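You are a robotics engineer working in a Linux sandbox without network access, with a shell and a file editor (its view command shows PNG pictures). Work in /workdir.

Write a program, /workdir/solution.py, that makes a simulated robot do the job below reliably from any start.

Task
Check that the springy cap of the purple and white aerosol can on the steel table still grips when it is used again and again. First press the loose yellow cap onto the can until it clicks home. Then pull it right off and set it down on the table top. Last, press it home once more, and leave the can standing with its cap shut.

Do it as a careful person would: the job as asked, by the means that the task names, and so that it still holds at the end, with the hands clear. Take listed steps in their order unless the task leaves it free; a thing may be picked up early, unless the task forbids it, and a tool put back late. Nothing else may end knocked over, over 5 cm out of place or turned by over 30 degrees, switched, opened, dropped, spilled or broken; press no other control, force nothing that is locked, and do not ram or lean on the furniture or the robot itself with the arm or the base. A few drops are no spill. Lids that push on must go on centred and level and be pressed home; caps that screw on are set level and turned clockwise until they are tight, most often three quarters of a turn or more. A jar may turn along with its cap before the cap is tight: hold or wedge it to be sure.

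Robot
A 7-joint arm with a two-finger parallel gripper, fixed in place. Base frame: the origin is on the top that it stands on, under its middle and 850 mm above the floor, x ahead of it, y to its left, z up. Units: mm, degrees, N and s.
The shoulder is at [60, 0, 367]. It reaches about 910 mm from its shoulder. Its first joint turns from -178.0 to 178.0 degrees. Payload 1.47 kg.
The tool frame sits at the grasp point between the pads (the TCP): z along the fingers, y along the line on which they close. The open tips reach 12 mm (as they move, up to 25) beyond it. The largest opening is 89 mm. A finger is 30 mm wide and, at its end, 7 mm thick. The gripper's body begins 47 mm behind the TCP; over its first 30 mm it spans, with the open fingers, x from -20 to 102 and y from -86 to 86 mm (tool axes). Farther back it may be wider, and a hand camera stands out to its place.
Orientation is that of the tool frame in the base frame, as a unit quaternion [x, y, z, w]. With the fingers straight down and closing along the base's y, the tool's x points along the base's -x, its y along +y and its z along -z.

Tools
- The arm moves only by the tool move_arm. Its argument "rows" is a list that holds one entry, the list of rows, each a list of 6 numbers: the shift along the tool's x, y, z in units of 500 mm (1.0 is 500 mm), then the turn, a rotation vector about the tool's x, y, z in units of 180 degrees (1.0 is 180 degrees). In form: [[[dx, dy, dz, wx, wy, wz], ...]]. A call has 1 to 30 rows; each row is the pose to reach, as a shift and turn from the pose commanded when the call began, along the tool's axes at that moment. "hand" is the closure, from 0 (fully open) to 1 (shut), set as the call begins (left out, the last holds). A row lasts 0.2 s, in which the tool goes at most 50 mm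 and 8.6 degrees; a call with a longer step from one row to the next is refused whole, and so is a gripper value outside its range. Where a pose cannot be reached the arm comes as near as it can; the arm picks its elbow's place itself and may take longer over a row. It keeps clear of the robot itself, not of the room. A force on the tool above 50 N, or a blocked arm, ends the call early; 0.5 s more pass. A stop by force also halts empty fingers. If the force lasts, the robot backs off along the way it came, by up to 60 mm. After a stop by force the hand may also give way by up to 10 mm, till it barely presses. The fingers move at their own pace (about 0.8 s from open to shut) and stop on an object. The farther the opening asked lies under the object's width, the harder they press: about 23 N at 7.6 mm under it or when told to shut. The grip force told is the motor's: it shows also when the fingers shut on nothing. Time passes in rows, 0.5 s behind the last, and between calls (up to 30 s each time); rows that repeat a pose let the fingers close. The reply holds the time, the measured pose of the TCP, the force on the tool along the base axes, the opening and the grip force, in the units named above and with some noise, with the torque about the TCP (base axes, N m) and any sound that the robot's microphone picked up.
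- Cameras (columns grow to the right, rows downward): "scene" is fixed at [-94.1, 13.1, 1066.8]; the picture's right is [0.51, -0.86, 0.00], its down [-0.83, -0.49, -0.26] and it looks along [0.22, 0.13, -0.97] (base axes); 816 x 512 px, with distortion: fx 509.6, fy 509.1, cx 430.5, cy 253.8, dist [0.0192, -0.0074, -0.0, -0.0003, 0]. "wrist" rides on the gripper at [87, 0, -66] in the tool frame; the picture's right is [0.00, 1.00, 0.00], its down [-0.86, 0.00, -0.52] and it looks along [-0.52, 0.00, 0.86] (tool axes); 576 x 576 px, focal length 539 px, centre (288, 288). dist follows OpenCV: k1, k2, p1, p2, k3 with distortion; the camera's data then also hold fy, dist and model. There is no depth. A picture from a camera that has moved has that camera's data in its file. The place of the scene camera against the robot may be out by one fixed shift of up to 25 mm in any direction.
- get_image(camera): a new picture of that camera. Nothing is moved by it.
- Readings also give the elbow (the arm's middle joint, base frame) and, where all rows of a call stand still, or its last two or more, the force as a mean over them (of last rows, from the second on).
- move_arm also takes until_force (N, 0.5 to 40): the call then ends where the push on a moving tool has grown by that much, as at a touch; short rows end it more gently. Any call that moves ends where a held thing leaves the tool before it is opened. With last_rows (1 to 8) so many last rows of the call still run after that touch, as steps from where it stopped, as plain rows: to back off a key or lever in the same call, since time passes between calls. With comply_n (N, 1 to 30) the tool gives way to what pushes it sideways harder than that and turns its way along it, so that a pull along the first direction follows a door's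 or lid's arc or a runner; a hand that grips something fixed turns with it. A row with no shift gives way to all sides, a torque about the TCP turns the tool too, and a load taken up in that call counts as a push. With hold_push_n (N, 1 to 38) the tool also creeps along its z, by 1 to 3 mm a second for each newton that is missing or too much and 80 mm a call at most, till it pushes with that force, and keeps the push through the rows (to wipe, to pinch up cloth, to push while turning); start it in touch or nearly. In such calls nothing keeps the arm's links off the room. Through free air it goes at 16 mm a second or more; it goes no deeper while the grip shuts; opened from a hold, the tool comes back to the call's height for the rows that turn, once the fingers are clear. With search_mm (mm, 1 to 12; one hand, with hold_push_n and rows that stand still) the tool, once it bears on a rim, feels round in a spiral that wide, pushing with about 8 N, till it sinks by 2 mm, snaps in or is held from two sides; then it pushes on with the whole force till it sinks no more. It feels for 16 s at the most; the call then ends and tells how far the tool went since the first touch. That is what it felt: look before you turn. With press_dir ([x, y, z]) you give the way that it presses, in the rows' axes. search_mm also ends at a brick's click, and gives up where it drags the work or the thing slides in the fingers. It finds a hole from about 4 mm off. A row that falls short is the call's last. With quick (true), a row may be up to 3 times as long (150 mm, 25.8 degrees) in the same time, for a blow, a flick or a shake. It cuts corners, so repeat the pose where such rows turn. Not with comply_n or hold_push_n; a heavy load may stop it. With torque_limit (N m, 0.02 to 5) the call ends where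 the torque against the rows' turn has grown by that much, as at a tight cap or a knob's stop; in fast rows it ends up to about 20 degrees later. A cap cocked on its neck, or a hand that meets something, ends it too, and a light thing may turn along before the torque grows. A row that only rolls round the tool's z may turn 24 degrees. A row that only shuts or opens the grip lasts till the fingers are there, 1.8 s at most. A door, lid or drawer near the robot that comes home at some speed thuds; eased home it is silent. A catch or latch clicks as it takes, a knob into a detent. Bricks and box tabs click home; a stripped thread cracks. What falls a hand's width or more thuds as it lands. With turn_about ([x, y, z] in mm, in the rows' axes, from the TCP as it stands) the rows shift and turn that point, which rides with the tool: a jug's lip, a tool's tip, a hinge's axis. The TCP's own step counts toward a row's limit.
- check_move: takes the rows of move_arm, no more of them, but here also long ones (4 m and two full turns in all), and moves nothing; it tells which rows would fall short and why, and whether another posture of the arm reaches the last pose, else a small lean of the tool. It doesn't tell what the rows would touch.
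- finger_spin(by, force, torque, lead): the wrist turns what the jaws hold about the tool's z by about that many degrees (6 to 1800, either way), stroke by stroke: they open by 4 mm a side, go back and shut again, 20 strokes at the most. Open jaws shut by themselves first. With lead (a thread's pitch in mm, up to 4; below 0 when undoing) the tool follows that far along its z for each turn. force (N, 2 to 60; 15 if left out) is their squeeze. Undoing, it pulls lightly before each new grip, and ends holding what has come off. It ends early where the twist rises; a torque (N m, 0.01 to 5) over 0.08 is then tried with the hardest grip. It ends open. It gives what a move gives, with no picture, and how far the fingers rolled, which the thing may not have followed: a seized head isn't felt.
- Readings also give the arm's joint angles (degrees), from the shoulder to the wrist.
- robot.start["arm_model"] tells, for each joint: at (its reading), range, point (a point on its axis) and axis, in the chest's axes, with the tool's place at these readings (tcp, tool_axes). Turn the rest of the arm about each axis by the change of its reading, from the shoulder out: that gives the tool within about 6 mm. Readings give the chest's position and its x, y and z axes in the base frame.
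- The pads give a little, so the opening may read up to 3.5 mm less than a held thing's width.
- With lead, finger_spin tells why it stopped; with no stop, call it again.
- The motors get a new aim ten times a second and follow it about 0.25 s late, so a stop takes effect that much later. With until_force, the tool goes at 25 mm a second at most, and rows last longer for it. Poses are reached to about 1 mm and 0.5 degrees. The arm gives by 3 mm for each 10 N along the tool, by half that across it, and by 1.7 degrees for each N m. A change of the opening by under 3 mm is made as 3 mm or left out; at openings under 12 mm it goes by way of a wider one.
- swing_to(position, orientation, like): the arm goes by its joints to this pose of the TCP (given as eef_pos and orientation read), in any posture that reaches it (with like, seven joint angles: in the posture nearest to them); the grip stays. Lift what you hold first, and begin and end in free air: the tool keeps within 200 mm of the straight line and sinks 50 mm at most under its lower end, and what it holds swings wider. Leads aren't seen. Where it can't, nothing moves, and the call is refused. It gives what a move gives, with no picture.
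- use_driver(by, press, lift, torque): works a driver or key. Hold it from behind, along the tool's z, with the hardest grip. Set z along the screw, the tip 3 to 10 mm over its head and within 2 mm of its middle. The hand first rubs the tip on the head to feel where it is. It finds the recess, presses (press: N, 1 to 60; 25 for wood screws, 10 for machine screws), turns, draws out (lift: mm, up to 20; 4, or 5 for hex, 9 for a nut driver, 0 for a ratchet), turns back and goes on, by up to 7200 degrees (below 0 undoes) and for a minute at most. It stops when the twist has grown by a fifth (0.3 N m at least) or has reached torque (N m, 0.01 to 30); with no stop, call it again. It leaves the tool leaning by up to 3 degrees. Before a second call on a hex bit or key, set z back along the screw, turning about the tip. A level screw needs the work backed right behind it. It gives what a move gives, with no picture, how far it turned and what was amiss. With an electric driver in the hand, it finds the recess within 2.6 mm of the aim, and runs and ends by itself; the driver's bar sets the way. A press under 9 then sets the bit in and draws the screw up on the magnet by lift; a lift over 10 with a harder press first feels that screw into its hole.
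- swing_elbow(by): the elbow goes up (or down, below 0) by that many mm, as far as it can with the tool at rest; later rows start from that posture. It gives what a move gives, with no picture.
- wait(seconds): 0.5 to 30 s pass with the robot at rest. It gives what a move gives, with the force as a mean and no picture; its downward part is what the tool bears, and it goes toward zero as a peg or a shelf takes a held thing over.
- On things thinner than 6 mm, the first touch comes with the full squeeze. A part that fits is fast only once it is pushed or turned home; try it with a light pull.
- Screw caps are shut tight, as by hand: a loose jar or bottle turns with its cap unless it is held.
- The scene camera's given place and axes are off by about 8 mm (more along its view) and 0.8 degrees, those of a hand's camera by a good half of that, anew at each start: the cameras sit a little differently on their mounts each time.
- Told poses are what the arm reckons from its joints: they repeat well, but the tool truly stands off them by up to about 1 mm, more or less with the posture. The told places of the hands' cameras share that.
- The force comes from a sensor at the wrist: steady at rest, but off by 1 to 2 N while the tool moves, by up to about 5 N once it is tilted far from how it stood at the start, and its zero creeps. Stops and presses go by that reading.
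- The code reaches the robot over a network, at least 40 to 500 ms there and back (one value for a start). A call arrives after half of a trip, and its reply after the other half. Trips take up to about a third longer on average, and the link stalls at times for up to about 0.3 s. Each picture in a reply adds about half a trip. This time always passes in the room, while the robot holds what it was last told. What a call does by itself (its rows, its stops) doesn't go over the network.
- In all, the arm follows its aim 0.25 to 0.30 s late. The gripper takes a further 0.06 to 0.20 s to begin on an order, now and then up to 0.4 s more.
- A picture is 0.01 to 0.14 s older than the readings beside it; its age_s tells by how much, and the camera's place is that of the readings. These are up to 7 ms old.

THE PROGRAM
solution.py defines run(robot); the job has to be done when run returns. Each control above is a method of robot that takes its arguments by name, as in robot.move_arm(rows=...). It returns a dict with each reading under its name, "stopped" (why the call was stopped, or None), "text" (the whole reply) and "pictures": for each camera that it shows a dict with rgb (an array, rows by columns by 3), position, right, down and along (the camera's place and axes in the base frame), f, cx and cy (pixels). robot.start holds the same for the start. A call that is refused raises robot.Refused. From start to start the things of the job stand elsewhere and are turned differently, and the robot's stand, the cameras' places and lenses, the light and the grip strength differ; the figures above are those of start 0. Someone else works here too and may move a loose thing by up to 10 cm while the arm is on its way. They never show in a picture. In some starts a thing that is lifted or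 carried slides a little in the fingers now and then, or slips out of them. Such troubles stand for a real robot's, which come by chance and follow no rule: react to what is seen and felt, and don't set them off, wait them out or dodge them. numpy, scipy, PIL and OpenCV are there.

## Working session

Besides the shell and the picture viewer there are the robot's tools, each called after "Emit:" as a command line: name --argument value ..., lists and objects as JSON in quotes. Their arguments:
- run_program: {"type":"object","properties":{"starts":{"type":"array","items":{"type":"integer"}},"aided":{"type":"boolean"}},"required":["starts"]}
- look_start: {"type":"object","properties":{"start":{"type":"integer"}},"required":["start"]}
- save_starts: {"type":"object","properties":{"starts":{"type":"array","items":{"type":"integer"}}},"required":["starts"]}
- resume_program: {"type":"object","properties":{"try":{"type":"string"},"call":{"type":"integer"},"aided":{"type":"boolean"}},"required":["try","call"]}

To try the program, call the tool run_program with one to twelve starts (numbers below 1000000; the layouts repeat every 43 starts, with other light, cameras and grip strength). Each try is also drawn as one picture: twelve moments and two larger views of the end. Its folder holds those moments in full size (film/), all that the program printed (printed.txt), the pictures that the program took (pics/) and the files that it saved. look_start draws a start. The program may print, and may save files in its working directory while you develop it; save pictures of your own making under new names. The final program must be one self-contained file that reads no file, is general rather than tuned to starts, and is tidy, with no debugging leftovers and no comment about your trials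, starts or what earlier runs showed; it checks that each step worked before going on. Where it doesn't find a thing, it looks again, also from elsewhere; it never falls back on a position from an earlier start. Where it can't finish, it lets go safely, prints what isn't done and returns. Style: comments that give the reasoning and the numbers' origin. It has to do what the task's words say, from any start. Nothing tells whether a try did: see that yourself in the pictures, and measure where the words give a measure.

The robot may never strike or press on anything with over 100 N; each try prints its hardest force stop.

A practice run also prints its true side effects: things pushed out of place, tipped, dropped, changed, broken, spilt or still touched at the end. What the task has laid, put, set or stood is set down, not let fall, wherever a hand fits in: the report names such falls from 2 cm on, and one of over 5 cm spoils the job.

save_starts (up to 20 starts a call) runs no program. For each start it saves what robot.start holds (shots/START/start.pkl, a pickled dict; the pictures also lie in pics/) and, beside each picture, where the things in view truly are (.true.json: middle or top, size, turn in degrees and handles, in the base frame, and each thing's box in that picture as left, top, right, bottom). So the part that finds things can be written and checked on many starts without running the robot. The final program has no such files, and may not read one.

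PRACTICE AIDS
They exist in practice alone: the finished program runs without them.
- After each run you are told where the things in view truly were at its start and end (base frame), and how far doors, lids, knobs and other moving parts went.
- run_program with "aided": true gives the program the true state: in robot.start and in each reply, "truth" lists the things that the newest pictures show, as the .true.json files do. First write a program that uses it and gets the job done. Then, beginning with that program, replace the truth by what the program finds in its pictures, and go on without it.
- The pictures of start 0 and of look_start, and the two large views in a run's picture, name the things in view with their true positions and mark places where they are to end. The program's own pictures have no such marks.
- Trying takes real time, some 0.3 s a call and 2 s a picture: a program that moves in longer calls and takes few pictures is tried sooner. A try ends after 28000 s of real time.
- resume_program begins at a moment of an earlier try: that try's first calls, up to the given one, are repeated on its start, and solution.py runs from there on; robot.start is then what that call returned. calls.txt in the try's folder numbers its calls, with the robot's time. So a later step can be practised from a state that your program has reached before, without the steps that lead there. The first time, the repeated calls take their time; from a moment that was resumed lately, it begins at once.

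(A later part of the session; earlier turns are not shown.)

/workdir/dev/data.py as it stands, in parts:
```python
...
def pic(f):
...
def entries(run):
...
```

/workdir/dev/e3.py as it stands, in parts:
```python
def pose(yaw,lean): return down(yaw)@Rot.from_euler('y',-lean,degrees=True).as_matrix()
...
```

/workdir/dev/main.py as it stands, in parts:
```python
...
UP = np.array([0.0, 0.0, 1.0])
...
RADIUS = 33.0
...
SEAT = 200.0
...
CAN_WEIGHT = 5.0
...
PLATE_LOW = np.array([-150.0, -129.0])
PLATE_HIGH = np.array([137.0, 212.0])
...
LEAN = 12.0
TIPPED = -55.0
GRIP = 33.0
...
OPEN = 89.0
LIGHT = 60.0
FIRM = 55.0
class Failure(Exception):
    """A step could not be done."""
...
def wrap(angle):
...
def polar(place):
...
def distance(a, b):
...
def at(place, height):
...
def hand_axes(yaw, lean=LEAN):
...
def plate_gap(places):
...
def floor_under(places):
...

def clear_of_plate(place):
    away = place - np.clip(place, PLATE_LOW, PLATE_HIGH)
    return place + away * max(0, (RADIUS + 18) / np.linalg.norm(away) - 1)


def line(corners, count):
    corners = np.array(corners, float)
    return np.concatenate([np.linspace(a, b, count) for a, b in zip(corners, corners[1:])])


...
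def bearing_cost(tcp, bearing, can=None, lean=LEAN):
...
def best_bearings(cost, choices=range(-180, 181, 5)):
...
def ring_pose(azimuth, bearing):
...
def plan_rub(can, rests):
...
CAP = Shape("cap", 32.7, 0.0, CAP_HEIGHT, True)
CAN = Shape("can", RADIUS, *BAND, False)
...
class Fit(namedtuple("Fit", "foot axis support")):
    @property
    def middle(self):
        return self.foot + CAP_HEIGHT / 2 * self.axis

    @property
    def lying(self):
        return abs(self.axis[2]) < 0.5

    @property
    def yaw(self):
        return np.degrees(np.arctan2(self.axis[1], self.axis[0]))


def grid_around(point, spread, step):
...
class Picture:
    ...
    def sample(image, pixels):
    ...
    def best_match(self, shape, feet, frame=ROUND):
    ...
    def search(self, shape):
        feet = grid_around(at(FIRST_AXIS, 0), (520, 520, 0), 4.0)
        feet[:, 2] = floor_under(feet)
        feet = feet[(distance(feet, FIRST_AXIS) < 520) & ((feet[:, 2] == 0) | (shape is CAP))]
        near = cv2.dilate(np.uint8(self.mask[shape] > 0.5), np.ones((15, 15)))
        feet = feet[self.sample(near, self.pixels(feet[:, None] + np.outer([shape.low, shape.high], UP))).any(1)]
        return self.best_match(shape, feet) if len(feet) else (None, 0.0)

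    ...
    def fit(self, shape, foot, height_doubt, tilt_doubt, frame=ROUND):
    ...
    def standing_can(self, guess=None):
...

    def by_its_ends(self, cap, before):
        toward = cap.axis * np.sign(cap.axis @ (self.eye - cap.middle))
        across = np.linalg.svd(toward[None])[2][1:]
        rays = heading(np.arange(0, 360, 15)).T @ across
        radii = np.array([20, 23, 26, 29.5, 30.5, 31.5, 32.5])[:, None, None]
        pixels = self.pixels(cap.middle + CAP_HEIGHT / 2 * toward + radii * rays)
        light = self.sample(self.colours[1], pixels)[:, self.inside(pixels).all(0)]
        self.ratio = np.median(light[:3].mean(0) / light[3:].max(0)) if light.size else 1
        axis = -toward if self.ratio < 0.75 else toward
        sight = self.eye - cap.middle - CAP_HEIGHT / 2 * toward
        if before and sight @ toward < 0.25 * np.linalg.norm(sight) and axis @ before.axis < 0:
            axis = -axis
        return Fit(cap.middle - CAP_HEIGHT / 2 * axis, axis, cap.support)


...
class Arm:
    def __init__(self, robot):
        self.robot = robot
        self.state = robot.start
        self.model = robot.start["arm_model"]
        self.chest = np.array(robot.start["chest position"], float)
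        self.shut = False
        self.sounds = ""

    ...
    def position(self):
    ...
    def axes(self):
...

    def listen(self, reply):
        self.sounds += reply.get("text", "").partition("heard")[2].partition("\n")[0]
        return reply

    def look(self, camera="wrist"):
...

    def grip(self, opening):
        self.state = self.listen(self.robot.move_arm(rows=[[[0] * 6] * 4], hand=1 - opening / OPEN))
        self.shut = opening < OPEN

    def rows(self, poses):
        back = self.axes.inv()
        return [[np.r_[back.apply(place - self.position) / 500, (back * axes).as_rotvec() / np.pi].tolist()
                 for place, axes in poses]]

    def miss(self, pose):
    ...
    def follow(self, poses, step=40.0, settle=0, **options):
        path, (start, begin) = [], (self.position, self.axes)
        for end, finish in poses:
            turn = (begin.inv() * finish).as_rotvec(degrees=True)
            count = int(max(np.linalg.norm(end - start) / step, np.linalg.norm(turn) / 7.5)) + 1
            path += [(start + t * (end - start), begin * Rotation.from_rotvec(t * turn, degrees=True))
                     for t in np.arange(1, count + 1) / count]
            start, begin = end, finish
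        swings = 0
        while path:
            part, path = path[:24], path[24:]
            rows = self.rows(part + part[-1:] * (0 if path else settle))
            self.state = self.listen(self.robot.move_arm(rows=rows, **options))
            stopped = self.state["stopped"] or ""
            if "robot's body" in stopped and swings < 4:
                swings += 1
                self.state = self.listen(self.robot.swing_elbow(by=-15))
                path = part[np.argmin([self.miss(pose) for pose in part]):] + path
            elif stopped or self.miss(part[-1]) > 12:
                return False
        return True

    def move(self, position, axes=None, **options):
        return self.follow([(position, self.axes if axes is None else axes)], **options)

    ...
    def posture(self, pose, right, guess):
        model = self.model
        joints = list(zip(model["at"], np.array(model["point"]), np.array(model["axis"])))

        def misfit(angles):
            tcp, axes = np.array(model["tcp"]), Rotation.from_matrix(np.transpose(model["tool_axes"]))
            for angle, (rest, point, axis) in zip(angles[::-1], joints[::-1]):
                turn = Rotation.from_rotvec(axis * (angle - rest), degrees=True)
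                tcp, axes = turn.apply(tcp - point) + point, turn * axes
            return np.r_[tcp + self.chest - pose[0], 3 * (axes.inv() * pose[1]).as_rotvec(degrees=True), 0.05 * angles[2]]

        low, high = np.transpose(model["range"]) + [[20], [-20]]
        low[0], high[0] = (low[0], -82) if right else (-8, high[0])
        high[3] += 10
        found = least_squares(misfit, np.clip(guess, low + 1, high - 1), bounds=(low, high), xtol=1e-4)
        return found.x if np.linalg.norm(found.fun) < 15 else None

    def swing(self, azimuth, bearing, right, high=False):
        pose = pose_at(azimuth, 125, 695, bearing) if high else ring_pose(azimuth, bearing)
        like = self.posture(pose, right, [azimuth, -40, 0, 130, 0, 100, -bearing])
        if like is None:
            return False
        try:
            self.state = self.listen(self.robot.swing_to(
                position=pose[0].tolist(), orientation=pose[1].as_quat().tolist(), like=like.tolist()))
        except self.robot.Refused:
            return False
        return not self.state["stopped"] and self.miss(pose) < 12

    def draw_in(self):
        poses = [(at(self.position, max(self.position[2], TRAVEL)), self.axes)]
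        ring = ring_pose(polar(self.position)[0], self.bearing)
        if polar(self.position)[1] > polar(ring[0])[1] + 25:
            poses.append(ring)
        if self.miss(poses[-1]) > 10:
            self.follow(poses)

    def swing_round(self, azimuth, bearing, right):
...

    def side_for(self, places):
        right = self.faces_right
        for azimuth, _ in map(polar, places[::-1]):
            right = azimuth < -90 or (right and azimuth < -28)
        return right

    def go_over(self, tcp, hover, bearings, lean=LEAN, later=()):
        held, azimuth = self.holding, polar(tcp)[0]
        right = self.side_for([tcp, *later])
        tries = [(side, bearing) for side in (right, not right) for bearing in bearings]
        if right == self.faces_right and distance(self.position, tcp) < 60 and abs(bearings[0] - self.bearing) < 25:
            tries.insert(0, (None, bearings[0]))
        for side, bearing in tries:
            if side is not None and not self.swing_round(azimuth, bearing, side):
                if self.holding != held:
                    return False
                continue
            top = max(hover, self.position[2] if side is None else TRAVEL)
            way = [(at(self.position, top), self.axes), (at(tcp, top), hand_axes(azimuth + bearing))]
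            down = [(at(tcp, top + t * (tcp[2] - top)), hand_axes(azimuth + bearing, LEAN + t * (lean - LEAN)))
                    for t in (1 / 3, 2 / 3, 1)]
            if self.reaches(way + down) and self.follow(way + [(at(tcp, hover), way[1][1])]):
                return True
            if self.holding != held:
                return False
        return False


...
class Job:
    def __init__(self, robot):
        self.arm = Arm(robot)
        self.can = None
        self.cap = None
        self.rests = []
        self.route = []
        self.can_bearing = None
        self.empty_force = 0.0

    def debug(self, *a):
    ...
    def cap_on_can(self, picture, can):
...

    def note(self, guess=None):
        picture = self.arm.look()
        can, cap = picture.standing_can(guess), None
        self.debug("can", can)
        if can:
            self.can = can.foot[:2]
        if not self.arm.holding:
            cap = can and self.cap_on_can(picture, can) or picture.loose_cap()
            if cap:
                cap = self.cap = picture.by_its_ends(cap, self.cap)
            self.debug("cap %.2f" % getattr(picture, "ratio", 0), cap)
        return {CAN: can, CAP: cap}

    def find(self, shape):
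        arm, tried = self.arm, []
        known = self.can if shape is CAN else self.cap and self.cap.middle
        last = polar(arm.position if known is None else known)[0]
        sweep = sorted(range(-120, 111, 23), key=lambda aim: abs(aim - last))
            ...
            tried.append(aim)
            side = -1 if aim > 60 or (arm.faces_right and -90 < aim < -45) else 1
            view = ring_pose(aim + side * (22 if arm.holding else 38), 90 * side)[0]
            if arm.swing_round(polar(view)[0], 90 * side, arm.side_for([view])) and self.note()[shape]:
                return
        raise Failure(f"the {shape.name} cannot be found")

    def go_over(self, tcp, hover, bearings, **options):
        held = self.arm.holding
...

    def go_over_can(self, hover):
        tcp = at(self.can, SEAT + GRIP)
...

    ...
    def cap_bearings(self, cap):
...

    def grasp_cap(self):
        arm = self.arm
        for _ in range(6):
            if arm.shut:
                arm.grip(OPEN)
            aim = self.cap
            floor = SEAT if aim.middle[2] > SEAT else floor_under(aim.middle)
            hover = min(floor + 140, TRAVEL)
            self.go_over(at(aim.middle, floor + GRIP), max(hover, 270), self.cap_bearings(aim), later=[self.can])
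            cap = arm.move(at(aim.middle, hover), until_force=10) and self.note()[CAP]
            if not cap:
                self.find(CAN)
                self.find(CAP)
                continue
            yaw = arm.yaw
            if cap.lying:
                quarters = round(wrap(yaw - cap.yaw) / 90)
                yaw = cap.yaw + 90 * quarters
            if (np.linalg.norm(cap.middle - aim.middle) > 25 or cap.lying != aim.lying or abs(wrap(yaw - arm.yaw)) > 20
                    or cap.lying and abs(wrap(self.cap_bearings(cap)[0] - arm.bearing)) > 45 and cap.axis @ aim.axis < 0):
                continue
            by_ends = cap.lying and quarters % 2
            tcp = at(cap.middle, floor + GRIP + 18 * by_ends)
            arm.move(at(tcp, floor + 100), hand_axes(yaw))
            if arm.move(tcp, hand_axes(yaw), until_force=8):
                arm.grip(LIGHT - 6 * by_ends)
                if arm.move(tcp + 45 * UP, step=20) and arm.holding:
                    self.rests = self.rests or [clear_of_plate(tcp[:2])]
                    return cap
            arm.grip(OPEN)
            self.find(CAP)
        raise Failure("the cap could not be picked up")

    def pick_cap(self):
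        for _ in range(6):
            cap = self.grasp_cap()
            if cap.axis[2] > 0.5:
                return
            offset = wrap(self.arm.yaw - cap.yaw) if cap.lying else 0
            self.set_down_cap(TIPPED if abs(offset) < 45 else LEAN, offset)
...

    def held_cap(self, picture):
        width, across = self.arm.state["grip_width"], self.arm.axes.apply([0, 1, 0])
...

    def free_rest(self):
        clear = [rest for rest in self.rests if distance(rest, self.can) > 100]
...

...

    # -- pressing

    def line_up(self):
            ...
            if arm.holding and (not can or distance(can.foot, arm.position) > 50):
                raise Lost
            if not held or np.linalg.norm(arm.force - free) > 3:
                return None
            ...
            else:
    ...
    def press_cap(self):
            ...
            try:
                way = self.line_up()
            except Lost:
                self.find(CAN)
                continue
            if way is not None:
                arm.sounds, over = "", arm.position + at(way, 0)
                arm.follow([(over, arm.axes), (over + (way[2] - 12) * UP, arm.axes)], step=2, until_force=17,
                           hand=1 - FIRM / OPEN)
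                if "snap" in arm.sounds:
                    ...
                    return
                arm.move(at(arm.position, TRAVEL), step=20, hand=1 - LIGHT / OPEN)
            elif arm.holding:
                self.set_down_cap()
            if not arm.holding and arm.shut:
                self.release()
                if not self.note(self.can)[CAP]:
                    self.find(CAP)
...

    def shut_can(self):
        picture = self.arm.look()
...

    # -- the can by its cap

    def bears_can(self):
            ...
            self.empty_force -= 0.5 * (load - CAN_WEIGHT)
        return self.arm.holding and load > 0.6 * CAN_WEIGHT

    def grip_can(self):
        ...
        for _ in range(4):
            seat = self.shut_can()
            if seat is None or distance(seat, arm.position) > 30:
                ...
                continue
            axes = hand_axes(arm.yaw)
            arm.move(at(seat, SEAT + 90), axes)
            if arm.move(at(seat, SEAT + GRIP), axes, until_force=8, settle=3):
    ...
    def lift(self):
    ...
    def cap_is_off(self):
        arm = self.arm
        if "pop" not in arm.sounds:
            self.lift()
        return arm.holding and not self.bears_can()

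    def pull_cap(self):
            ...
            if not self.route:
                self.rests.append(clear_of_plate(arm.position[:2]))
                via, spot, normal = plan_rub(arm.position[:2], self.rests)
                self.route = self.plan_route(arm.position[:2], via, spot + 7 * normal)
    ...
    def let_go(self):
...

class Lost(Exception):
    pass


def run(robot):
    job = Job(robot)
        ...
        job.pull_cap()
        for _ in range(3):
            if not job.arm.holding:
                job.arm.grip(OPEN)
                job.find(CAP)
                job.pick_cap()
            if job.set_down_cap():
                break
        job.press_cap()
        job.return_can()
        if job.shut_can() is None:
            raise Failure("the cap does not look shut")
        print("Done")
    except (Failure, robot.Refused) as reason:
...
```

View /workdir/dev/m.jpg

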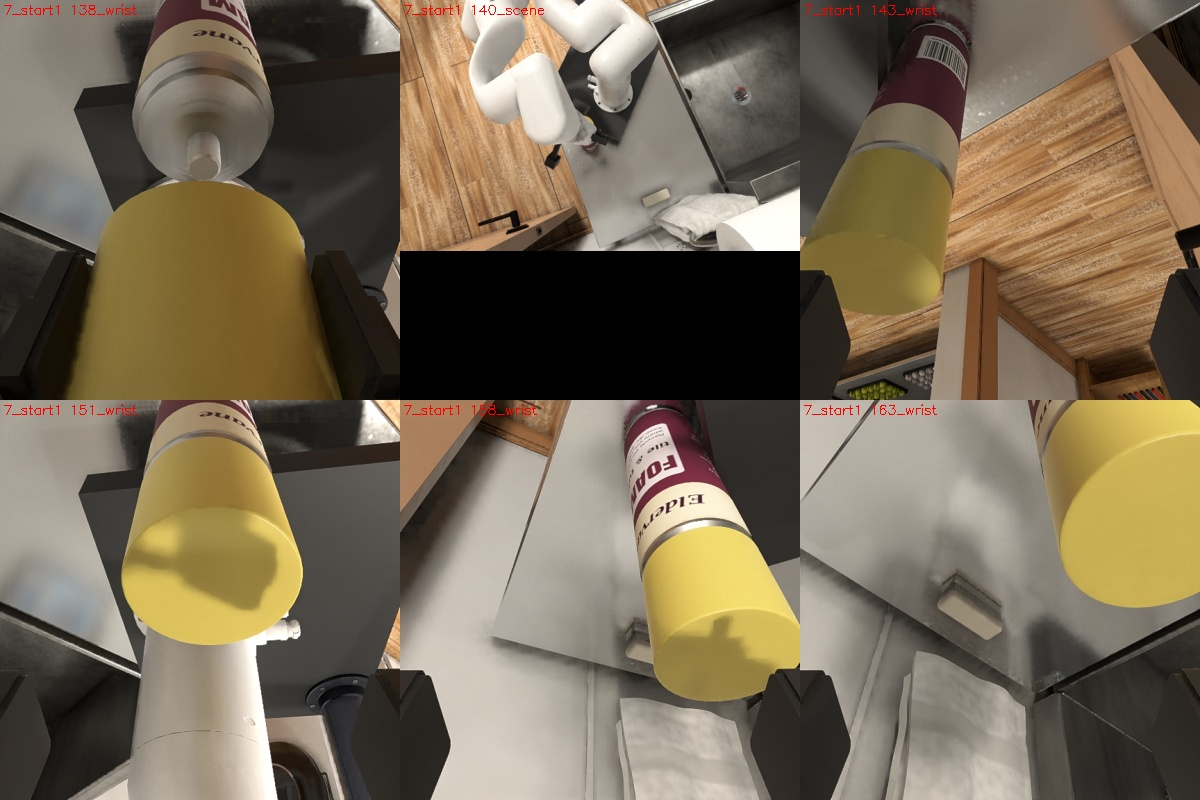

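```bash
cd /workdir/dev; cat t8.py t10.py; cat > t11.py <<'E'
from main import *
from data import *
import sys
np.set_printoptions(precision=2,suppress=True,linewidth=200)
run,n=sys.argv[1],int(sys.argv[2])
e=[e for e in entries('/workdir/runs/'+run) if e['n']==n][0]
P=Picture(pic(e['file']));foot,score=P.search(CAN);print(foot,score,e['truth']['aerosol can']['centre'])
t=np.array(e['truth']['aerosol can']['centre'])
for s in (foot,at(t,0)):
    print(P.fit(CAN,s,4,0.5))
print(P.best_match(CAN,grid_around(at(t,0),(12,12,0),2.)))
cv2.imwrite('m.jpg',np.hstack([cv2.imread(e['file']),cv2.cvtColor(np.uint8(255*P.mask[CAN]),cv2.COLOR_GRAY2BGR)]))
E
python3 t11.py 047_start1 132
```

```text
# fit statistics on logged pictures
import sys,glob
from data import *
from main import *
from multiprocessing import Pool
np.set_printoptions(precision=1,suppress=True,linewidth=200)
def one(a):
    run,e=a;P=Picture(pic(e['file']));w=e['w'];T=e['truth'];t=T.get('lid')
    if w<80 or t and t['centre'][2]>150:return []
    f=P.loose_cap();f=f and P.by_its_ends(f,None)
    return [(run,e['n'],e['where'].split('/')[-2:][0][:4],t and t['tilt'],f and round(np.degrees(np.arccos(f.axis[2]))),f and round(float(f.support.sum()),1),f and t and round(float(distance(f.middle,np.array(t['centre']))),1),f and round(float(P.ratio),2),f and f.lying and round(f.yaw))]
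if __name__=='__main__':
    J=[(run.split('/')[-1].replace('start',''),e) for run in sorted(sum((glob.glob('../runs/%s*'%a) for a in sys.argv[1:]),[])) for e in entries(run) if e['cam']=='wrist' and e['truth']]
    R=sum(Pool().map(one,J),[])
    ok=[r for r in R if r[3]==0 and r[4] is not None and r[4]<10 and r[6]<16]
    print(len(ok),'upright: support',np.percentile([r[5] for r in ok],[0,5,50]),'ratio',np.percentile([r[7] for r in ok],[0,5,50,100]).round(2).tolist())
    for r in R:
        if r not in ok and (r[3] is not None or r[4] is not None):print(*r)
import sys
from data import *
from main import *
import main
np.set_printoptions(precision=1,suppress=True,linewidth=200)
out=[]
for a in sys.argv[1:]:
    run,ns=a.split(':');run=glob.glob('../runs/'+run.replace('_','_start'))[0]
    for e in entries(run):
        if str(e['n']) in ns.split(','):
            d=pic(e['file']);P=Picture(d);foot,sc=P.search(CAP);f=P.fit(CAP,foot,4,.5) if sc>0 else None;g=P.loose_cap()
            print(a,e['n'],e['truth'].get('lid',{}).get('centre'),foot,round(sc,2),f,'|',g)
            im=d['rgb'][...,::-1].copy()
            for h,c in((f,(255,0,0)),(g,(0,0,255))):
                if h:
                    fr=np.linalg.svd(h.axis[None])[2][[1,2,0]];fr[2]=h.axis;fr[1]=np.cross(fr[2],fr[0])
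                    for p in P.pixels(CAP.outline(P.eye-h.foot,20,fr)+h.foot).reshape(-1,2):cv2.circle(im,tuple(int(x) for x in p),1,c,-1)
            out.append(cv2.resize(np.hstack([im,cv2.cvtColor(np.uint8(P.mask[CAP]*255),cv2.COLOR_GRAY2BGR)]),(800,400)))
if len(out)%2:out.append(0*out[0])
cv2.imwrite('m.jpg',np.vstack([np.hstack(out[i:i+2]) for i in range(0,len(out),2)]))
[  -4. -172.    0.] 0.3094233001653965 [39.0, -163.0, 115.0]
None
Fit(foot=array([  33.27, -162.47,    4.27]), axis=array([-0.01,  0.  ,  1.  ]), support=array([1.  , 0.53, 0.83, 0.63, 0.3 , 0.9 , 0.13, 0.9 ]))
(array([  33., -161.,    0.]), np.float64(0.6365666881203651))
```

View /workdir/dev/m.jpg

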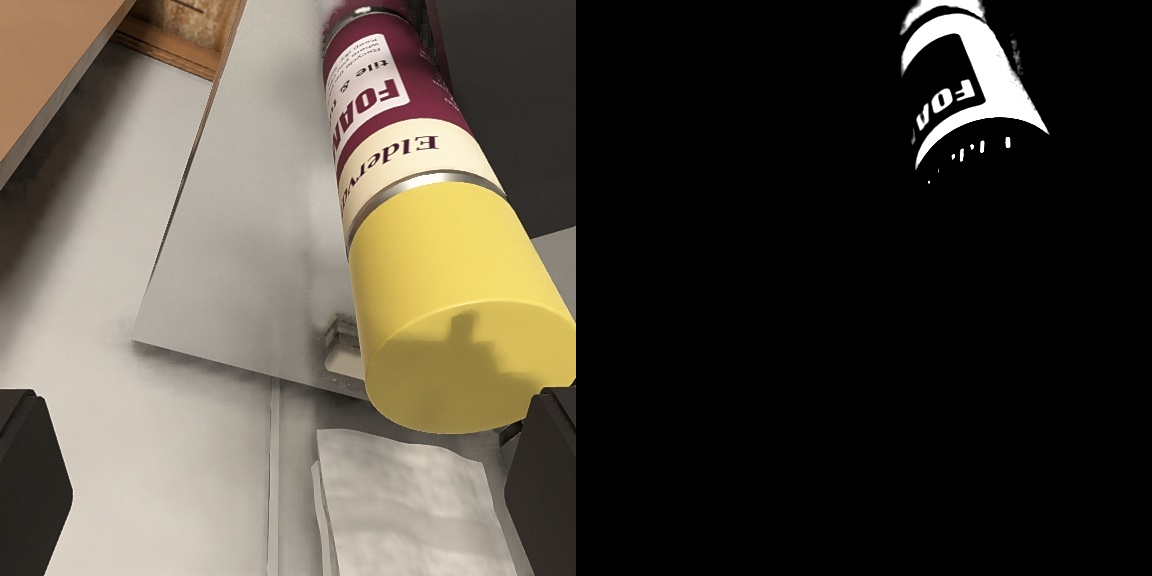

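```bash
cd /workdir; for r in runs/047_start* runs/046_start*; do echo $r; grep -E '^[0-9]+ t' $r/printed.txt | sed -E 's/^([0-9]+) t[0-9]+ (\S*).*\[ *[-0-9. ]+ ([-0-9.]+) *\] F.* w ([0-9.]+) g ([0-9.]+).*/\1 \2 z\3 w\4 g\5/' | awk '{w=substr($4,2)+0; g=substr($5,2)+0; if (w<80 && g<20) {n=split($2,a,"/"); printf "%s:%s:%s:%s/%s  ", $1,a[n],$3,w,g}}' ; echo; done | cut -c1-2500
```

```text
runs/047_start1
33:grip:z33.6:62/4.7  34:grasp_cap:z77.7:62/4.8  35:draw_in:z319.3:62/4.9  36:swing_to:z694.9:62/5.1  37:swing_to:z695.:61.2/3.2  41:swing_to:z694.8:61.2/4.2  42:swing_to:z694.6:61.2/3.2  43:swing_to:z319.9:61.2/3  45:go_over:z305.4:61.2/3.5  47:line_up:z251.8:64/10.3  49:line_up:z254.3:64.4/11  112:pull_cap:z304.:64.4/0.5  
runs/047_start18
17:grip:z32.9:61.6/4.3  18:grasp_cap:z78.1:61.6/4.2  19:draw_in:z320.2:61.6/3.7  20:swing_to:z319.8:61.6/4  22:go_over:z305.3:61.6/3.4  24:line_up:z250.3:64.8/10.9  65:pull_cap:z305.1:64.5/12  67:draw_in:z319.5:64.5/12.1  68:swing_to:z320.:64.5/11.8  70:go_over:z270.1:64.5/11.9  72:set_down_cap:z74.8:64.5/12.1  73:set_down_cap:z34.8:61.3/4.3  83:grip:z33.1:61.3/3.2  84:grasp_cap:z78.:61.3/2.8  85:draw_in:z319.9:61.3/3.3  86:swing_to:z320.:61.3/2.9  88:go_over:z304.5:61.3/3.6  90:line_up:z255.6:64/9.6  92:line_up:z258.:64.5/11.8  
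runs/047_start27
12:grip:z32.3:61.7/2.8  13:grasp_cap:z78.2:63.7/0.3  26:grip:z33.9:62/4.6  27:grasp_cap:z77.3:61.7/4.4  28:draw_in:z319.4:61.1/3.2  29:swing_to:z319.9:61.1/3.6  31:go_over:z305.1:61.1/3.5  33:draw_in:z319.7:61.1/3.5  34:swing_to:z319.7:61.1/3.7  36:go_over:z270.2:61.1/3.4  38:set_down_cap:z87.8:61.1/3.3  39:set_down_cap:z63.:61.1/3.6  49:grip:z33.1:62/4.3  50:grasp_cap:z77.6:62/3.8  51:draw_in:z319.6:62/3.6  52:swing_to:z319.9:62/3.1  54:swing_to:z319.6:62/3.1  56:go_over:z270.2:62/3.7  57:set_down_cap:z87.6:62/3.5  58:set_down_cap:z30.3:61.7/2.7  68:grip:z33.:62/4.4  69:grasp_cap:z77.8:63.7/0.2  85:grip:z33.4:62.4/4.4  86:grasp_cap:z77.1:61.7/3.6  87:draw_in:z319.6:61.7/2.4  88:swing_to:z319.5:61.7/3  90:swing_to:z694.8:61.7/3.6  92:swing_to:z319.8:61.7/2.8  94:go_over:z271.:61.7/2.7  96:set_down_cap:z87.5:61.7/2.6  97:set_down_cap:z44.9:61.7/2.8  
runs/047_start3
12:grip:z32.7:63.4/2.3  13:grasp_cap:z77.8:60.8/5.6  14:draw_in:z320.9:60.8/5.1  15:swing_to:z320.6:60.8/4.4  17:go_over:z304.4:60.8/5  19:line_up:z252.8:65.3/18.9  64:pull_cap:z305.3:64.6/16.9  66:draw_in:z319.9:64.6/17  67:swing_to:z320.3:64.6/16.8  69:go_over:z269.6:64.3/17.2  71:set_down_cap:z72.2:64.3/16.3  72:set_down_cap:z34.6:64.3/16.6  82:grip:z33.4:61.1/3.5  83:grasp_cap:z78.1:61.1/3  84:draw_in:z319.9:61.1/3.9  85:swing_to:z319.7:61.1/3.1  87:go_over:z304.9:61.1/3.5  89:line_up:z305.5:61.1/3.5  91:line_up:z253.2:64.3/16.5  93:line_up:z255.8:64.3/16.5  
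runs/046_start18
21:_grip:z33.:62.4/3.2  22:pick_cap:z80.2:62.4/2.9  23:rise:z340.:62.1/2.4  25:go_over:z340.2:62.1/2.4  27:line_up:z296.8:62.1/2.7  29:line_up:z255.9:64.5/8.3  31:line_up:z258.2:64.5/8.9  33:line_up:z258.:64.5/8.7  35:press_cap:z230.9:64.5/8.2  36:rise:z336.7:64.5/8.6  38:go_over:z340.2:64.5/9  40:line_up:z289.8:64.5/8.6  42:line_up:z248.7:64.5/8.2  44:press_cap:z223.9:64.5/8.8  50:_grip:z233.6:64.5/8.2  51:lift:z243.5:64.5/8.6  52:carry:z243.4:64.5/8.6  53:carry:z243.2:64.5/8.6  54:carry:z243.5:64.5/8.9  55:carry:z243.5:64.5/8.8  56:carry:z243.7:64.5/8.6  57:carry:z243.7:64.5/8.7  58:carry:z242.8:64.5/8.9  59:carry:z244.2:64.5/8.8  60:carry:z243.2:64.5/9  61:carry:z243.2:64.5/8.5  62:stand_can:z234.:64.5/9  63:rub:z237.4:64.5/8.2  64:rub:z248.7:64.5/9  65:rub:z237.8:64.5/9.1  66:rub:z247.4:64.5/8.8  67:rub:z238.2:64.5/8.9  68:rub:z248.:64.5/8.1  69:rub:z238.5:64.5/9  70:rub:z247.4:64.5/8.8  71:rub:z238.3:64.5/8.5  72:rub:z248.:64.5/8.9  73:rub:z237.8:64.5/8.3  74:rub:z247.9:64.5/8.7  75:rub:z238.5:64.5/8.6  76:rub:z247.5:64.5/8  77:rub:z238.:64.5/9  78:rub:z248.4:64.5/8.7  79:rub:z238.1:64.5/8.3  80:rub:z247.7:64.5/8.7  81:rub:z237.9:64.5/8.9  82:rub:z248.4:64.5/8.6  83:rub:z237.7:64.5/9.2  84:rub:z247.9:64.5/8.5  85:rub:z238.3:64.5/9.1  86:rub:z248.:64.5/8.4  87:rub:z238.1:64.5/8.8  88:rub:z247.6:64.5/8.6  89:rub:z238.5:64.5/8.7  90:rub:z248.8:64.5/8.3  91:pull_cap:z293.9:64.5/8.4  94:rise:z339.7:64.5/9.1  96:go_over:z340.:64.5/8.5  99:go_over:z339.7:64.5/8.4  101:set_down_cap:z141.7:64.5/8.2  102:set_down_cap:z36.6:62.1/2.8  115:_grip:z33.5:62.4/3.7  116:pick_cap:z79.4:62.4/3.8  117:rise:z340.3:62.1/2.5  128:pass_mast:z695.:62.1/2.5  131:go_over:z339.5:62.1/2  132:let_go:z220.:62.1/2.2  133:let_go:z99.8:62.1/3.3  134:let_go:z44.6:62.1/3  
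runs/046_start27
13:_grip:z33.:62.7/2.8  14:pick_cap:z79.8:62.7/3.1  15:rise:z339.6:62.7/2.6  17:go_over:z340.4:62.7/2.9  18:go_over:z340.1:62.7/3.5  20:line_up:z281.7:62.7/2.6  22:line_up:z250.9:65.7/8.6  24:line_up:z251.2:65.7/8.7  26:press_cap:z225.2:65.7/8.8  27:rise:z335.1:65.7/9  29:go_over:z340.5:65.7/8.3  31:line_up:z273.2:65.7/8.7  33:line_up:z242.4:65.7/8.6  35:press_cap:z224.3:65.7/8.4  63:_grip:z234.3:65.7/7.5  64:lift:z243.3:65.3/7.2  65:carry:z243.2:65.3/7  66:carry:z244.2:65.7/8.8  67:pull_cap:z294.7:65.7/8.2  69:rise:z339.6:65.7/8.2  71:go_over:z340.9:65.7/8  72:go_over:z340.3:65.7/8.3  74:set_down_cap:z136.3:65.7/8.5  75:set_down_cap:z37.8:62.4/2.4  76:wait:z37.8:62.4/1.7  
runs/046_start3
```

```bash
cd /workdir; python3 dev/brief.py 037 038 039 04 | cut -c1-420
```

```text
037_start35 t ? pics 0 [-0.2  0.  -1. ] {'stopped': None, 'text': 'every row is in reach', 'every row is in reach': '', 'truth': [{'name': ' elbow: [18.0, 257.0, 511.9] out of reach, approached as far as the arm can: row 1 chest position: [0.3, -0.1, 366.9] chest axes: [[1.0, 0.0, 0.0], [0.0, 1.0, 0.0], [0.0, 0.0, 1.0]] , 39.6, 99.3, 40.4] elbow: [25.9, 252.9, 518.9] out of reach, approached as far as the arm can: ro
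038_start0 t 304 pics 66 1:F 23:PRESS-FAIL z242 [ 0.3 -0.  18.7] 33:PRESS-FAIL z243 [ 0.3 -0.4 19. ] 45:PRESS-FAIL z243 [-0.1 -0.5 18.1] 57:PRESS+ 61:F 89:pop@rub6 121:PRESS-FAIL z243 [ 0.4 -0.2 18.7] 133:PRESS-FAIL z243 [-0.1  0.5 18.1] 147:PRESS-FAIL z243 [ 0.2  0.5 18.8] 157:PRESS-FAIL z244 [-0.  -0.3 18.1] 169:PRESS-FAIL z244 [-0.1  0.3 18.5] 190:F Not done: the cap did not click home
038_start1 t 226 pics 41 1:F 26:PRESS-FAIL z241 [ 0.2  0.2 17.5] 42:PRESS+ 59:pop@carry[39, -190, 245] 91:PRESS-FAIL z242 [-0.   0.4 17. ] 103:PRESS+ 112:pop@carry[39, -186, 245] 129:PRESS+ 139:LOST@return_can/lift Done
039_start10 t 404 pics 22 1:F 20:PRESS+ 43:STOP@pull_cap/rub 45:STOP@pull_cap/rub 79:STOP@pull_cap/rub 81:STOP@pull_cap/rub 131:pop@rub36 163:PRESS+ 167:F Done
039_start2 t 132 pics 19 1:F 6:SHORT@find/travel 28:PRESS+ 36:pop@lift[166, 181, 243] 68:PRESS+ Done
039_start22 t 184 pics 23 1:F 22:F 32:PRESS+ 58:pop@rub1 90:PRESS+ Done
039_start27 t 124 pics 16 1:F 19:STOP@press_cap/line_up 23:PRESS-FAIL z248 [-0.3 -0.1 16.7] 29:STOP@press_cap/line_up 33:PRESS+ Not done: the cap meets something above the table Traceback (most recent call last):   File "solution.py", line 651, in run   File "solution.py", line 441, in set_down_cap <run_path>.Failure: the cap meets something above the table During handling of the above exception, another exception oc
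039_start3 t 434 pics 46 1:F 26:PRESS+ 77:pop@rub8 85:LOST@set_down_cap 87:F 113:F 123:STOP@press_cap/line_up 125:F 131:F 132:LOST@press_cap/find/travel 134:thud@grip[257, 88, 340] 140:F 153:STOP@press_cap/pick_cap 155:F 177:PRESS+ 187:pop@carry[187, 128, 245] 196:PRESS+ Done
039_start35 t 110 pics 17 1:F 7:SHORT@press_cap/pick_cap 8:F 17:SHORT@press_cap/pick_cap 18:F 27:SHORT@press_cap/pick_cap 28:F 37:SHORT@press_cap/pick_cap 38:F 47:SHORT@press_cap/pick_cap 48:F Not done: the cap could not be picked up
040_start35 t ? pics 0 {'stopped': None, 'text': "would fall short: row 1, 2 (row 1: the arm would meet the robot's body; s time: 14.4 eef_pos: [298.5, -88.5, 216.4] orientation: [-0.255, 0.961, 0.025, 0.101] force: [0.1, 0.1, 0.4] moment: [-0.03, 0.03, 0.01] grip_width: 88.7 grasp_force: 0.0 joint angles: [-83.8, -71.6, 57.3, 167.8, 66.5, 81.2, 74.9] elbow: [75.0, 271.9, 486.3] out of reach, approached as far as the
041_start35 t ? pics 0 s 11.7 [298.4 -88.4 339.7] -130 [-88. -72.  37. 153.  47.  96.  79.] [83.0, 267.0, 497.2] None [] would fall short: row 1, 2 (row 1: the arm would meet the robot's body; short by 75.0 mm and 0.0 deg elbow 12.9 [298.4 -88.4 340. ] -130 [-80. -67.  34. 154.  43.  90.  85.] [43.9, 253.0, 523.9] None [ would fall short: row 1, 2 (row 1: the arm would meet the robot's body; short by 65.0 mm and 0.0 
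042_start10 t ? pics 0 s 92.5 [  96.1 -165.   237.5] -1 [-86. -50.   8. 169.   6.  73.  -5.] [53.0, 191.9, 594.8] None [] every row is in reach rub 94.6 [  96.3 -159.   237.1] -1 [-85. -52.   8. 170.   6.  74.  -5.] [51.0, 198.9, 587.8] stopped back 95.7 [  96.4 -165.7  238. ] -1 [-86. -50.   8. 169.   6.  73.  -5.] [52.0, 190.9, 595.0] None [ every row is in reach rub 99.6 [  96.6 -161.   247.7] -1 [-85. -52.   8. 1
043_start10 t ? pics 0 [-86.2, -51.8, 8.2, 153.0, 5.1, 90.2, -7.4] az  -45 r 165    .   .   .  9b  9b  9b   .   .   . az  -45 r 200    .   .  9b  ok  ok  9b  9b   .   . az  -45 r 240   8b  9b  9b  ok  ok  ok  9b  9b  6b az  -45 r 300   9b  9b  ok  ok  ok  ok  ok 10b  9b az  -30 r 165    .   .   .  9b  9b  7b   .   .   . az  -30 r 200    .   .  9b  9b  9b  9b  9b   .   . az  -30 r 240   7b  9b  9b  ok  ok 10b  9b  8b 
044_start22 t ? pics 0 [-8.8, -50.7, -5.0, 152.7, -2.7, 89.9, 3.6] az  -45 r 165    .   .   . 10b  ok  ok   .   .   . az  -45 r 200    .   . 10b  ok  ok  ok  ok   .   . az  -45 r 240  10b  ok  ok  ok  ok  ok  ok  ok  ok az  -45 r 300   ok  ok  ok  ok  ok  ok  ok  ok  ok az  -60 r 165    .   .   . 10b  ok 10b   .   .   . az  -60 r 200    .   . 10b  ok  ok  ok 10b   .   . az  -60 r 240  10b  ok  ok  ok  ok  ok  ok  ok 
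045_start18 t 227 pics 37 1:F 5:F ^ 31:PRESS+ 63:pop@rub6 88:thud@go_over[232, -48, 340] 88:LOST@press_cap/go_over/go_over 90:thud, thud@go_over[105, -162, 339] 93:F 94:CHE ^ 98:CHE 99:F ^ 106:F 110:F 114:F 118:F 122:F 126:F 130:F 134:F 138:F 142:F Not done: the cap cannot be found standing on the table
045_start27 t 204 pics 40 1:F 17:thud@go_over[264, 143, 340] 17:LOST@press_cap/go_over/go_over 18:CHE 24:F 53:STOP@press_cap/line_up 67:REGRIP 96:STOP@press_cap/line_up 102:F 104:CHE ^ 108:SHORT@press_cap/find/go_over/pass_mast 109:CHE 110:F 111:SHORT@press_cap/find/go_over/pass_mast 112:CHE 113:SHORT@press_cap/find/go_over/pass_mast 114:CHE 115:F 116:SHORT@press_cap/find/go_over/pass_mast 117:CHE 118:SHORT@press_cap
045_start35 t 180 pics 19 1:F ^ 29:PRESS+ 47:pop@rub3 82:PRESS+ Done
045_start42 t 166 pics 16 1:F ^ 27:PRESS+ 50:pop@rub5 81:PRESS+ Not done: the cap does not look shut
046_start18 t 233 pics 20 1:F 5:F ^ 35:PRESS-FAIL z231 [ 0.3 -0.3 18. ] 44:PRESS+ 90:pop@rub13 93:F 118:CHE 119:CHE 120:CHE 121:CHE 122:CHE 123:CHE 124:CHE 125:CHE 126:CHE 127:CHE Not done: it found no way there; nothing moved 134:STOP@let_go
046_start27 t 126 pics 21 1:F 26:PRESS-FAIL z225 [ 0.7  1.  18.2] 35:PRESS+ 39:F 50:F 66:pop@carry[381, 226, 244] 75:LOST@set_down_cap 77:F dropped
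046_start3 t 44 pics 14 1:F 5:F 6:CHE ^ 10:SHORT@find/go_over/pass_mast 11:CHE 12:F 13:SHORT@find/go_over/pass_mast 14:CHE 15:SHORT@find/go_over/pass_mast 16:CHE 17:F 18:SHORT@find/go_over/pass_mast 19:CHE 20:SHORT@find/go_over/pass_mast 21:CHE 22:F 23:SHORT@find/go_over/pass_mast 24:CHE 25:SHORT@find/go_over/pass_mast 26:CHE 27:F 28:SHORT@find/go_over/pass_mast 29:CHE 30:SHORT@find/go_over/pass_mast 31:CHE 32:F 33:S
047_start1 t 232 pics 39 1:F ^ ^ 7:F 10:F 13:F ^ ^ 19:CHE 21:CHE 22:REF 23:REF ^ ^ ^ ^ 37:LOST@press_cap/go_over/swing_to 38:REF 39:REF 40:REF ^ ^ 51:PRESS+ 111:pop@rub15 115:F ^ ^ 126:F 127:REF 128:F 129:REF 130:F 133:F 134:REF 135:F 138:F ^ ^ 143:F 146:F 149:F 152:F 155:F 158:F Not done: the can cannot be found
047_start18 t 184 pics 17 1:F 5:F ^ ^ 26:PRESS+ 64:pop@rub9 94:PRESS+ Done
047_start27 t 179 pics 19 1:F 15:F 40:REGRIP 53:CHE 59:TIP 71:F 75:F 89:CHE ^ 91:REF Not done: the arm cannot get there
047_start3 t 234 pics 21 1:F 12:LOST@press_cap/pick_cap/grasp_cap/grip 21:PRESS+ 63:pop@rub4 95:PRESS+ 105:pop@carry[198, 127, 243] 115:PRESS+ Done
```

```bash
cd /workdir/dev; cp main.py main_v3.py; python3 - <<'E'
s=open('main.py').read()
def rep(a,b,n=1):
    global s
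    assert s.count(a)==n,(s.count(a),a)
    s=s.replace(a,b)
def cut(a,b,new):
    global s
    i=s.index(a);j=s.index(b,i);s=s[:i]+new+s[j:]
rep("LIGHT = 60.0","LIGHT = 59.0")
cut("def clear_of_plate","def line(",'''def clear_of_plate(place):
    away, gap = place[:2] - np.clip(place[:2], PLATE_LOW, PLATE_HIGH), plate_gap(place)
    return place[:2] + away * (max(0, (RADIUS + 18) / gap - 1) if gap > 0 else 0)


''')
rep("np.outer([shape.low, shape.high], UP))).any(1)]","axis)).any(1)]")
rep("        feet = feet[self.sample(near,","        axis = np.outer(np.linspace(shape.low, shape.high, 6), UP)\n        feet = feet[self.sample(near,")
cut("    def by_its_ends","        toward","    def by_its_ends(self, cap):\n")
cut("        sight = self.eye - cap.middle","        return Fit(cap.middle","")
rep("        self.shut = False\n","        self.opening = OPEN\n        self.holding = False\n")
cut("    @property\n    def holding","    def listen","")
cut("    def grip(self, opening)","    def rows(",'''    def command(self, control, **arguments):
        self.state = self.listen(control(**arguments))
        stopped = self.state["stopped"] or ""
        if self.holding and self.state["grasp_force"] < 1:
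            self.grip(max(self.opening - 4, 45))
        return stopped

    def closure(self, opening):
        self.opening = opening
        return 1 - opening / OPEN

    def grip(self, opening):
        self.holding = False
        self.command(self.robot.move_arm, rows=[[[0] * 6] * 4], hand=self.closure(opening))
        self.holding = opening < OPEN and self.state["grasp_force"] > 1

''')
cut("        swings = 0\n","    def move(",'''        hitches = 0
        while path:
            part, path = path[:24], path[24:]
            stopped = self.command(self.robot.move_arm, rows=self.rows(part + part[-1:] * (0 if path else settle)),
                                   **options)
            options.pop("hand", None)
            if hitches < 4 and ("robot's body" in stopped or "left the tool" in stopped and self.holding):
                hitches += 1
                if "robot's body" in stopped:
                    self.command(self.robot.swing_elbow, by=-15)
                path = part[np.argmin([self.miss(pose) for pose in part]):] + path
            elif stopped or self.miss(part[-1]) > 12:
                return False
        return True

''')
rep("(low[0], -82) if right","(low[0], -90) if right")
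cut("        try:\n            self.state = self.listen(self.robot.swing_to(","    def draw_in",'''        for _ in range(3):
            try:
                stopped = self.command(self.robot.swing_to, position=pose[0].tolist(),
                                       orientation=pose[1].as_quat().tolist(), like=like.tolist())
            except self.robot.Refused:
                return False
            if not ("left the tool" in stopped and self.holding):
                break
        return not stopped and self.miss(pose) < 12

''')
cut("    def side_for","        for side, bearing in tries",'''    def sides(self, azimuth):
        return [right for right in (self.faces_right, not self.faces_right)
                if (azimuth < -48 if right else azimuth > -112)]

    def go_over(self, tcp, hover, bearings, lean=LEAN):
        held, azimuth = self.holding, polar(tcp)[0]
        tries = [(side, bearing) for side in self.sides(azimuth) for bearing in bearings]
        if distance(self.position, tcp) < 60 and abs(bearings[0] - self.bearing) < 25:
            tries.insert(0, (None, bearings[0]))
''')
rep("        self.rests = []\n","        self.homes = None\n")
rep("def note(self, guess=None):","def note(self):")
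rep("picture.standing_can(guess), None","picture.standing_can(self.can), None")
rep("picture.by_its_ends(cap, self.cap)","picture.by_its_ends(cap)")
cut("            side = -1 if aim > 60","        raise Failure(f\"the {shape",'''            side = -1 if aim > 60 or arm.faces_right else 1
            view = polar(ring_pose(aim + side * (22 if arm.holding else 38), 0)[0])[0]
            if any(arm.swing_round(view, 90 * side, right) for right in arm.sides(view)) and self.note()[shape]:
                return
''')
cut("    def go_over(self, tcp, hover, bearings, **options)","    def go_over_can",'''    def go_over(self, tcp, hover, bearings):
        held = self.arm.holding
        if not self.arm.go_over(tcp, hover, bearings) and held == self.arm.holding:
            raise Failure("the arm cannot get there")

''')
cut("    def grasp_cap","    def held_cap",'''    def grasp_cap(self):
        arm = self.arm
        for _ in range(6):
            if arm.opening < OPEN:
                arm.grip(OPEN)
            aim = self.cap
            floor = SEAT if aim.middle[2] > SEAT else floor_under(aim.middle)
            hover = min(floor + 140, SEAT + 95)
            self.go_over(at(aim.middle, floor + GRIP), max(hover, 270), self.cap_bearings(aim))
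            cap = arm.move(at(aim.middle, hover), until_force=10) and self.note()[CAP]
            if not cap:
                self.find(CAN)
                self.find(CAP)
                continue
            quarters = round(wrap(arm.yaw - cap.yaw) / 90) * cap.lying
            yaw = cap.yaw + 90 * quarters if cap.lying else arm.yaw
            if np.linalg.norm(cap.middle - aim.middle) > 25 or cap.lying != aim.lying or abs(wrap(yaw - arm.yaw)) > 20:
                continue
            by_ends = quarters % 2
            tcp = at(cap.middle, floor + GRIP + 18 * by_ends)
            arm.move(at(tcp, floor + 95), hand_axes(yaw))
            if arm.move(tcp, hand_axes(yaw), until_force=8):
                arm.grip(LIGHT - 4 * by_ends)
                clear = tcp if floor else at(clear_of_plate(tcp), tcp[2])
                if arm.follow([(clear + 10 * UP, arm.axes), (clear + 45 * UP, arm.axes)], step=20) and arm.holding:
                    self.homes = self.homes or [clear[:2], self.can]
                    return cap
            self.let_go()
            self.find(CAP)
        raise Failure("the cap could not be picked up")

    def pick_cap(self):
        for _ in range(8):
            if self.grasp_cap().axis[2] > 0.5:
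                return
            self.set_down_cap(TIPPED)
        raise Failure("the cap could not be stood upright")

''')
cut("    def free_rest","    # -- pressing",'''    def rests(self, lean):
        places = [place for place in np.linspace(*self.homes, 6) if plate_gap(place) > RADIUS + 15]
        room = min(100, max(distance(place, self.can) for place in places))
        choices = []
        for place in places:
            def cost(bearing):
                return (sum(bearing_cost(at(place, GRIP), bearing, self.can, each) for each in {lean, LEAN})
                        + 0.1 * abs(bearing - self.arm.bearing) + distance(place, self.homes[0]))
            if distance(place, self.can) >= room:
                bearings = best_bearings(cost)
                choices.append((cost(bearings[0]), place, bearings))
        return [choice[1:] for choice in sorted(choices, key=lambda choice: choice[0])]

    def lower_cap(self, rest, bearings, lean):
        arm, tcp = self.arm, at(rest, GRIP)
        if not arm.go_over(tcp, 270, bearings, lean):
            return False
        self.cap = Fit(at(rest, 0), UP, None)
        held = lean == LEAN and self.held_cap(arm.look())
        tcp = at(tcp, 0) + arm.position - held.foot if held else tcp + 20 * UP
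        if arm.holding and arm.move(tcp + 35 * UP, hand_axes(arm.yaw, lean), step=25):
            arm.move(at(tcp, 20), step=5, until_force=4)
        return arm.holding and arm.position[2] < tcp[2] + 25

    def set_down_cap(self, lean=LEAN):
        arm = self.arm
        placed = any(arm.holding and self.lower_cap(*choice, lean) for choice in self.rests(lean))
        if arm.holding and not placed:
            raise Failure("there is no room to set the cap down")
        arm.grip(OPEN)
        back = arm.position + 30 * UP + arm.axes.apply([0, 0, -15])
        arm.follow([(back, arm.axes), (at(arm.position, max(140, back[2])), hand_axes(arm.yaw))], step=20)
        if not self.note()[CAP]:
            self.find(CAP)
        return placed and self.cap.axis[2] > 0.5

''')
rep('''                raise Lost
''','''                self.find(CAN)
                self.go_over_can(305)
                free = arm.force
                continue
''')
cut("            try:\n                way = self.line_up()","            if way is not None","            way = self.line_up()\n")
rep("hand=1 - FIRM / OPEN","hand=arm.closure(FIRM)")
rep("hand=1 - LIGHT / OPEN","hand=arm.closure(LIGHT)",2)
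rep("if not arm.holding and arm.shut:","if not arm.holding and arm.opening < OPEN:")
rep("self.note(self.can)","self.note()",2)
rep('''        return self.arm.holding and load > 0.6 * CAN_WEIGHT''','''        return self.arm.holding and load > 0.6 * CAN_WEIGHT and "pop" not in self.arm.sounds''')
cut("    def shut_can","    # -- the can by",'''    def over_shut_can(self):
        for _ in range(4):
            picture = self.arm.look()
            can = picture.standing_can(self.can)
            self.debug("can", can)
            cap = can and self.cap_on_can(picture, can)
            seat = can and can.foot + SEAT * can.axis
            if cap and distance(cap.foot, seat) < 5 and -7 < cap.foot[2] - seat[2] < 4:
                self.can = can.foot[:2]
                if distance(seat, self.arm.position) < 30:
                    return seat
            else:
                self.find(CAN)
            self.go_over_can(SEAT + 95)
        raise Failure("the can is not seen standing with its cap shut")

''')
cut("            seat = self.shut_can()","            axes = hand_axes(arm.yaw)\n            arm.move(at(seat, SEAT + 90)","            seat = self.over_shut_can()\n")
rep('''        if "pop" not in arm.sounds:
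            self.lift()
        return arm.holding and not self.bears_can()''','''        if "pop" not in arm.sounds:
            self.lift()
        return "pop" in arm.sounds or arm.holding and not self.bears_can()''')
rep('''                self.rests.append(clear_of_plate(arm.position[:2]))
                via, spot, normal = plan_rub(arm.position[:2], self.rests)''','''                self.homes[1] = clear_of_plate(arm.position)
                via, spot, normal = plan_rub(arm.position[:2], self.homes)''')
rep('''class Lost(Exception):
    pass


''','')
rep('''        if job.shut_can() is None:
            raise Failure("the cap does not look shut")
''','''        job.over_shut_can()
''')
open('main.py','w').write(s)
E
python3 -c "import main"; sed -n '/def press_cap/,/def release/p;/def let_go/,$p' main.py
```

```text
    def press_cap(self):
        arm = self.arm
        for _ in range(8):
            if not arm.holding:
                self.pick_cap()
            self.go_over_can(305)
            way = self.line_up()
            if way is not None:
                arm.sounds, over = "", arm.position + at(way, 0)
                arm.follow([(over, arm.axes), (over + (way[2] - 12) * UP, arm.axes)], step=2, until_force=17,
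                           hand=arm.closure(FIRM))
                if "snap" in arm.sounds:
                    self.release()
                    return
                arm.move(at(arm.position, TRAVEL), step=20, hand=arm.closure(LIGHT))
            elif arm.holding:
                self.set_down_cap()
            if not arm.holding and arm.opening < OPEN:
                self.release()
                if not self.note()[CAP]:
                    self.find(CAP)
        raise Failure("the cap did not click home")

    def release(self):
    def let_go(self):
        arm = self.arm
        if arm.holding and arm.position[2] > SEAT + 80 and not self.bears_can():
            self.set_down_cap()
        if arm.holding:
            arm.move(at(arm.position, 10), step=5, until_force=6)
        arm.grip(OPEN)


def run(robot):
    job = Job(robot)
    try:
        job.find(CAN)
        if job.cap is None:
            job.find(CAP)
        job.press_cap()
        job.pull_cap()
        for _ in range(3):
            if not job.arm.holding:
                job.arm.grip(OPEN)
                job.find(CAP)
                job.pick_cap()
            if job.set_down_cap():
                break
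        job.press_cap()
        job.return_can()
        job.over_shut_can()
        print("Done")
    except (Failure, robot.Refused) as reason:
        print("Not done:", reason)
        try:
            job.let_go()
        except (Failure, robot.Refused) as reason:
            print("Could not let go:", reason)
    job.arm.draw_in()
```

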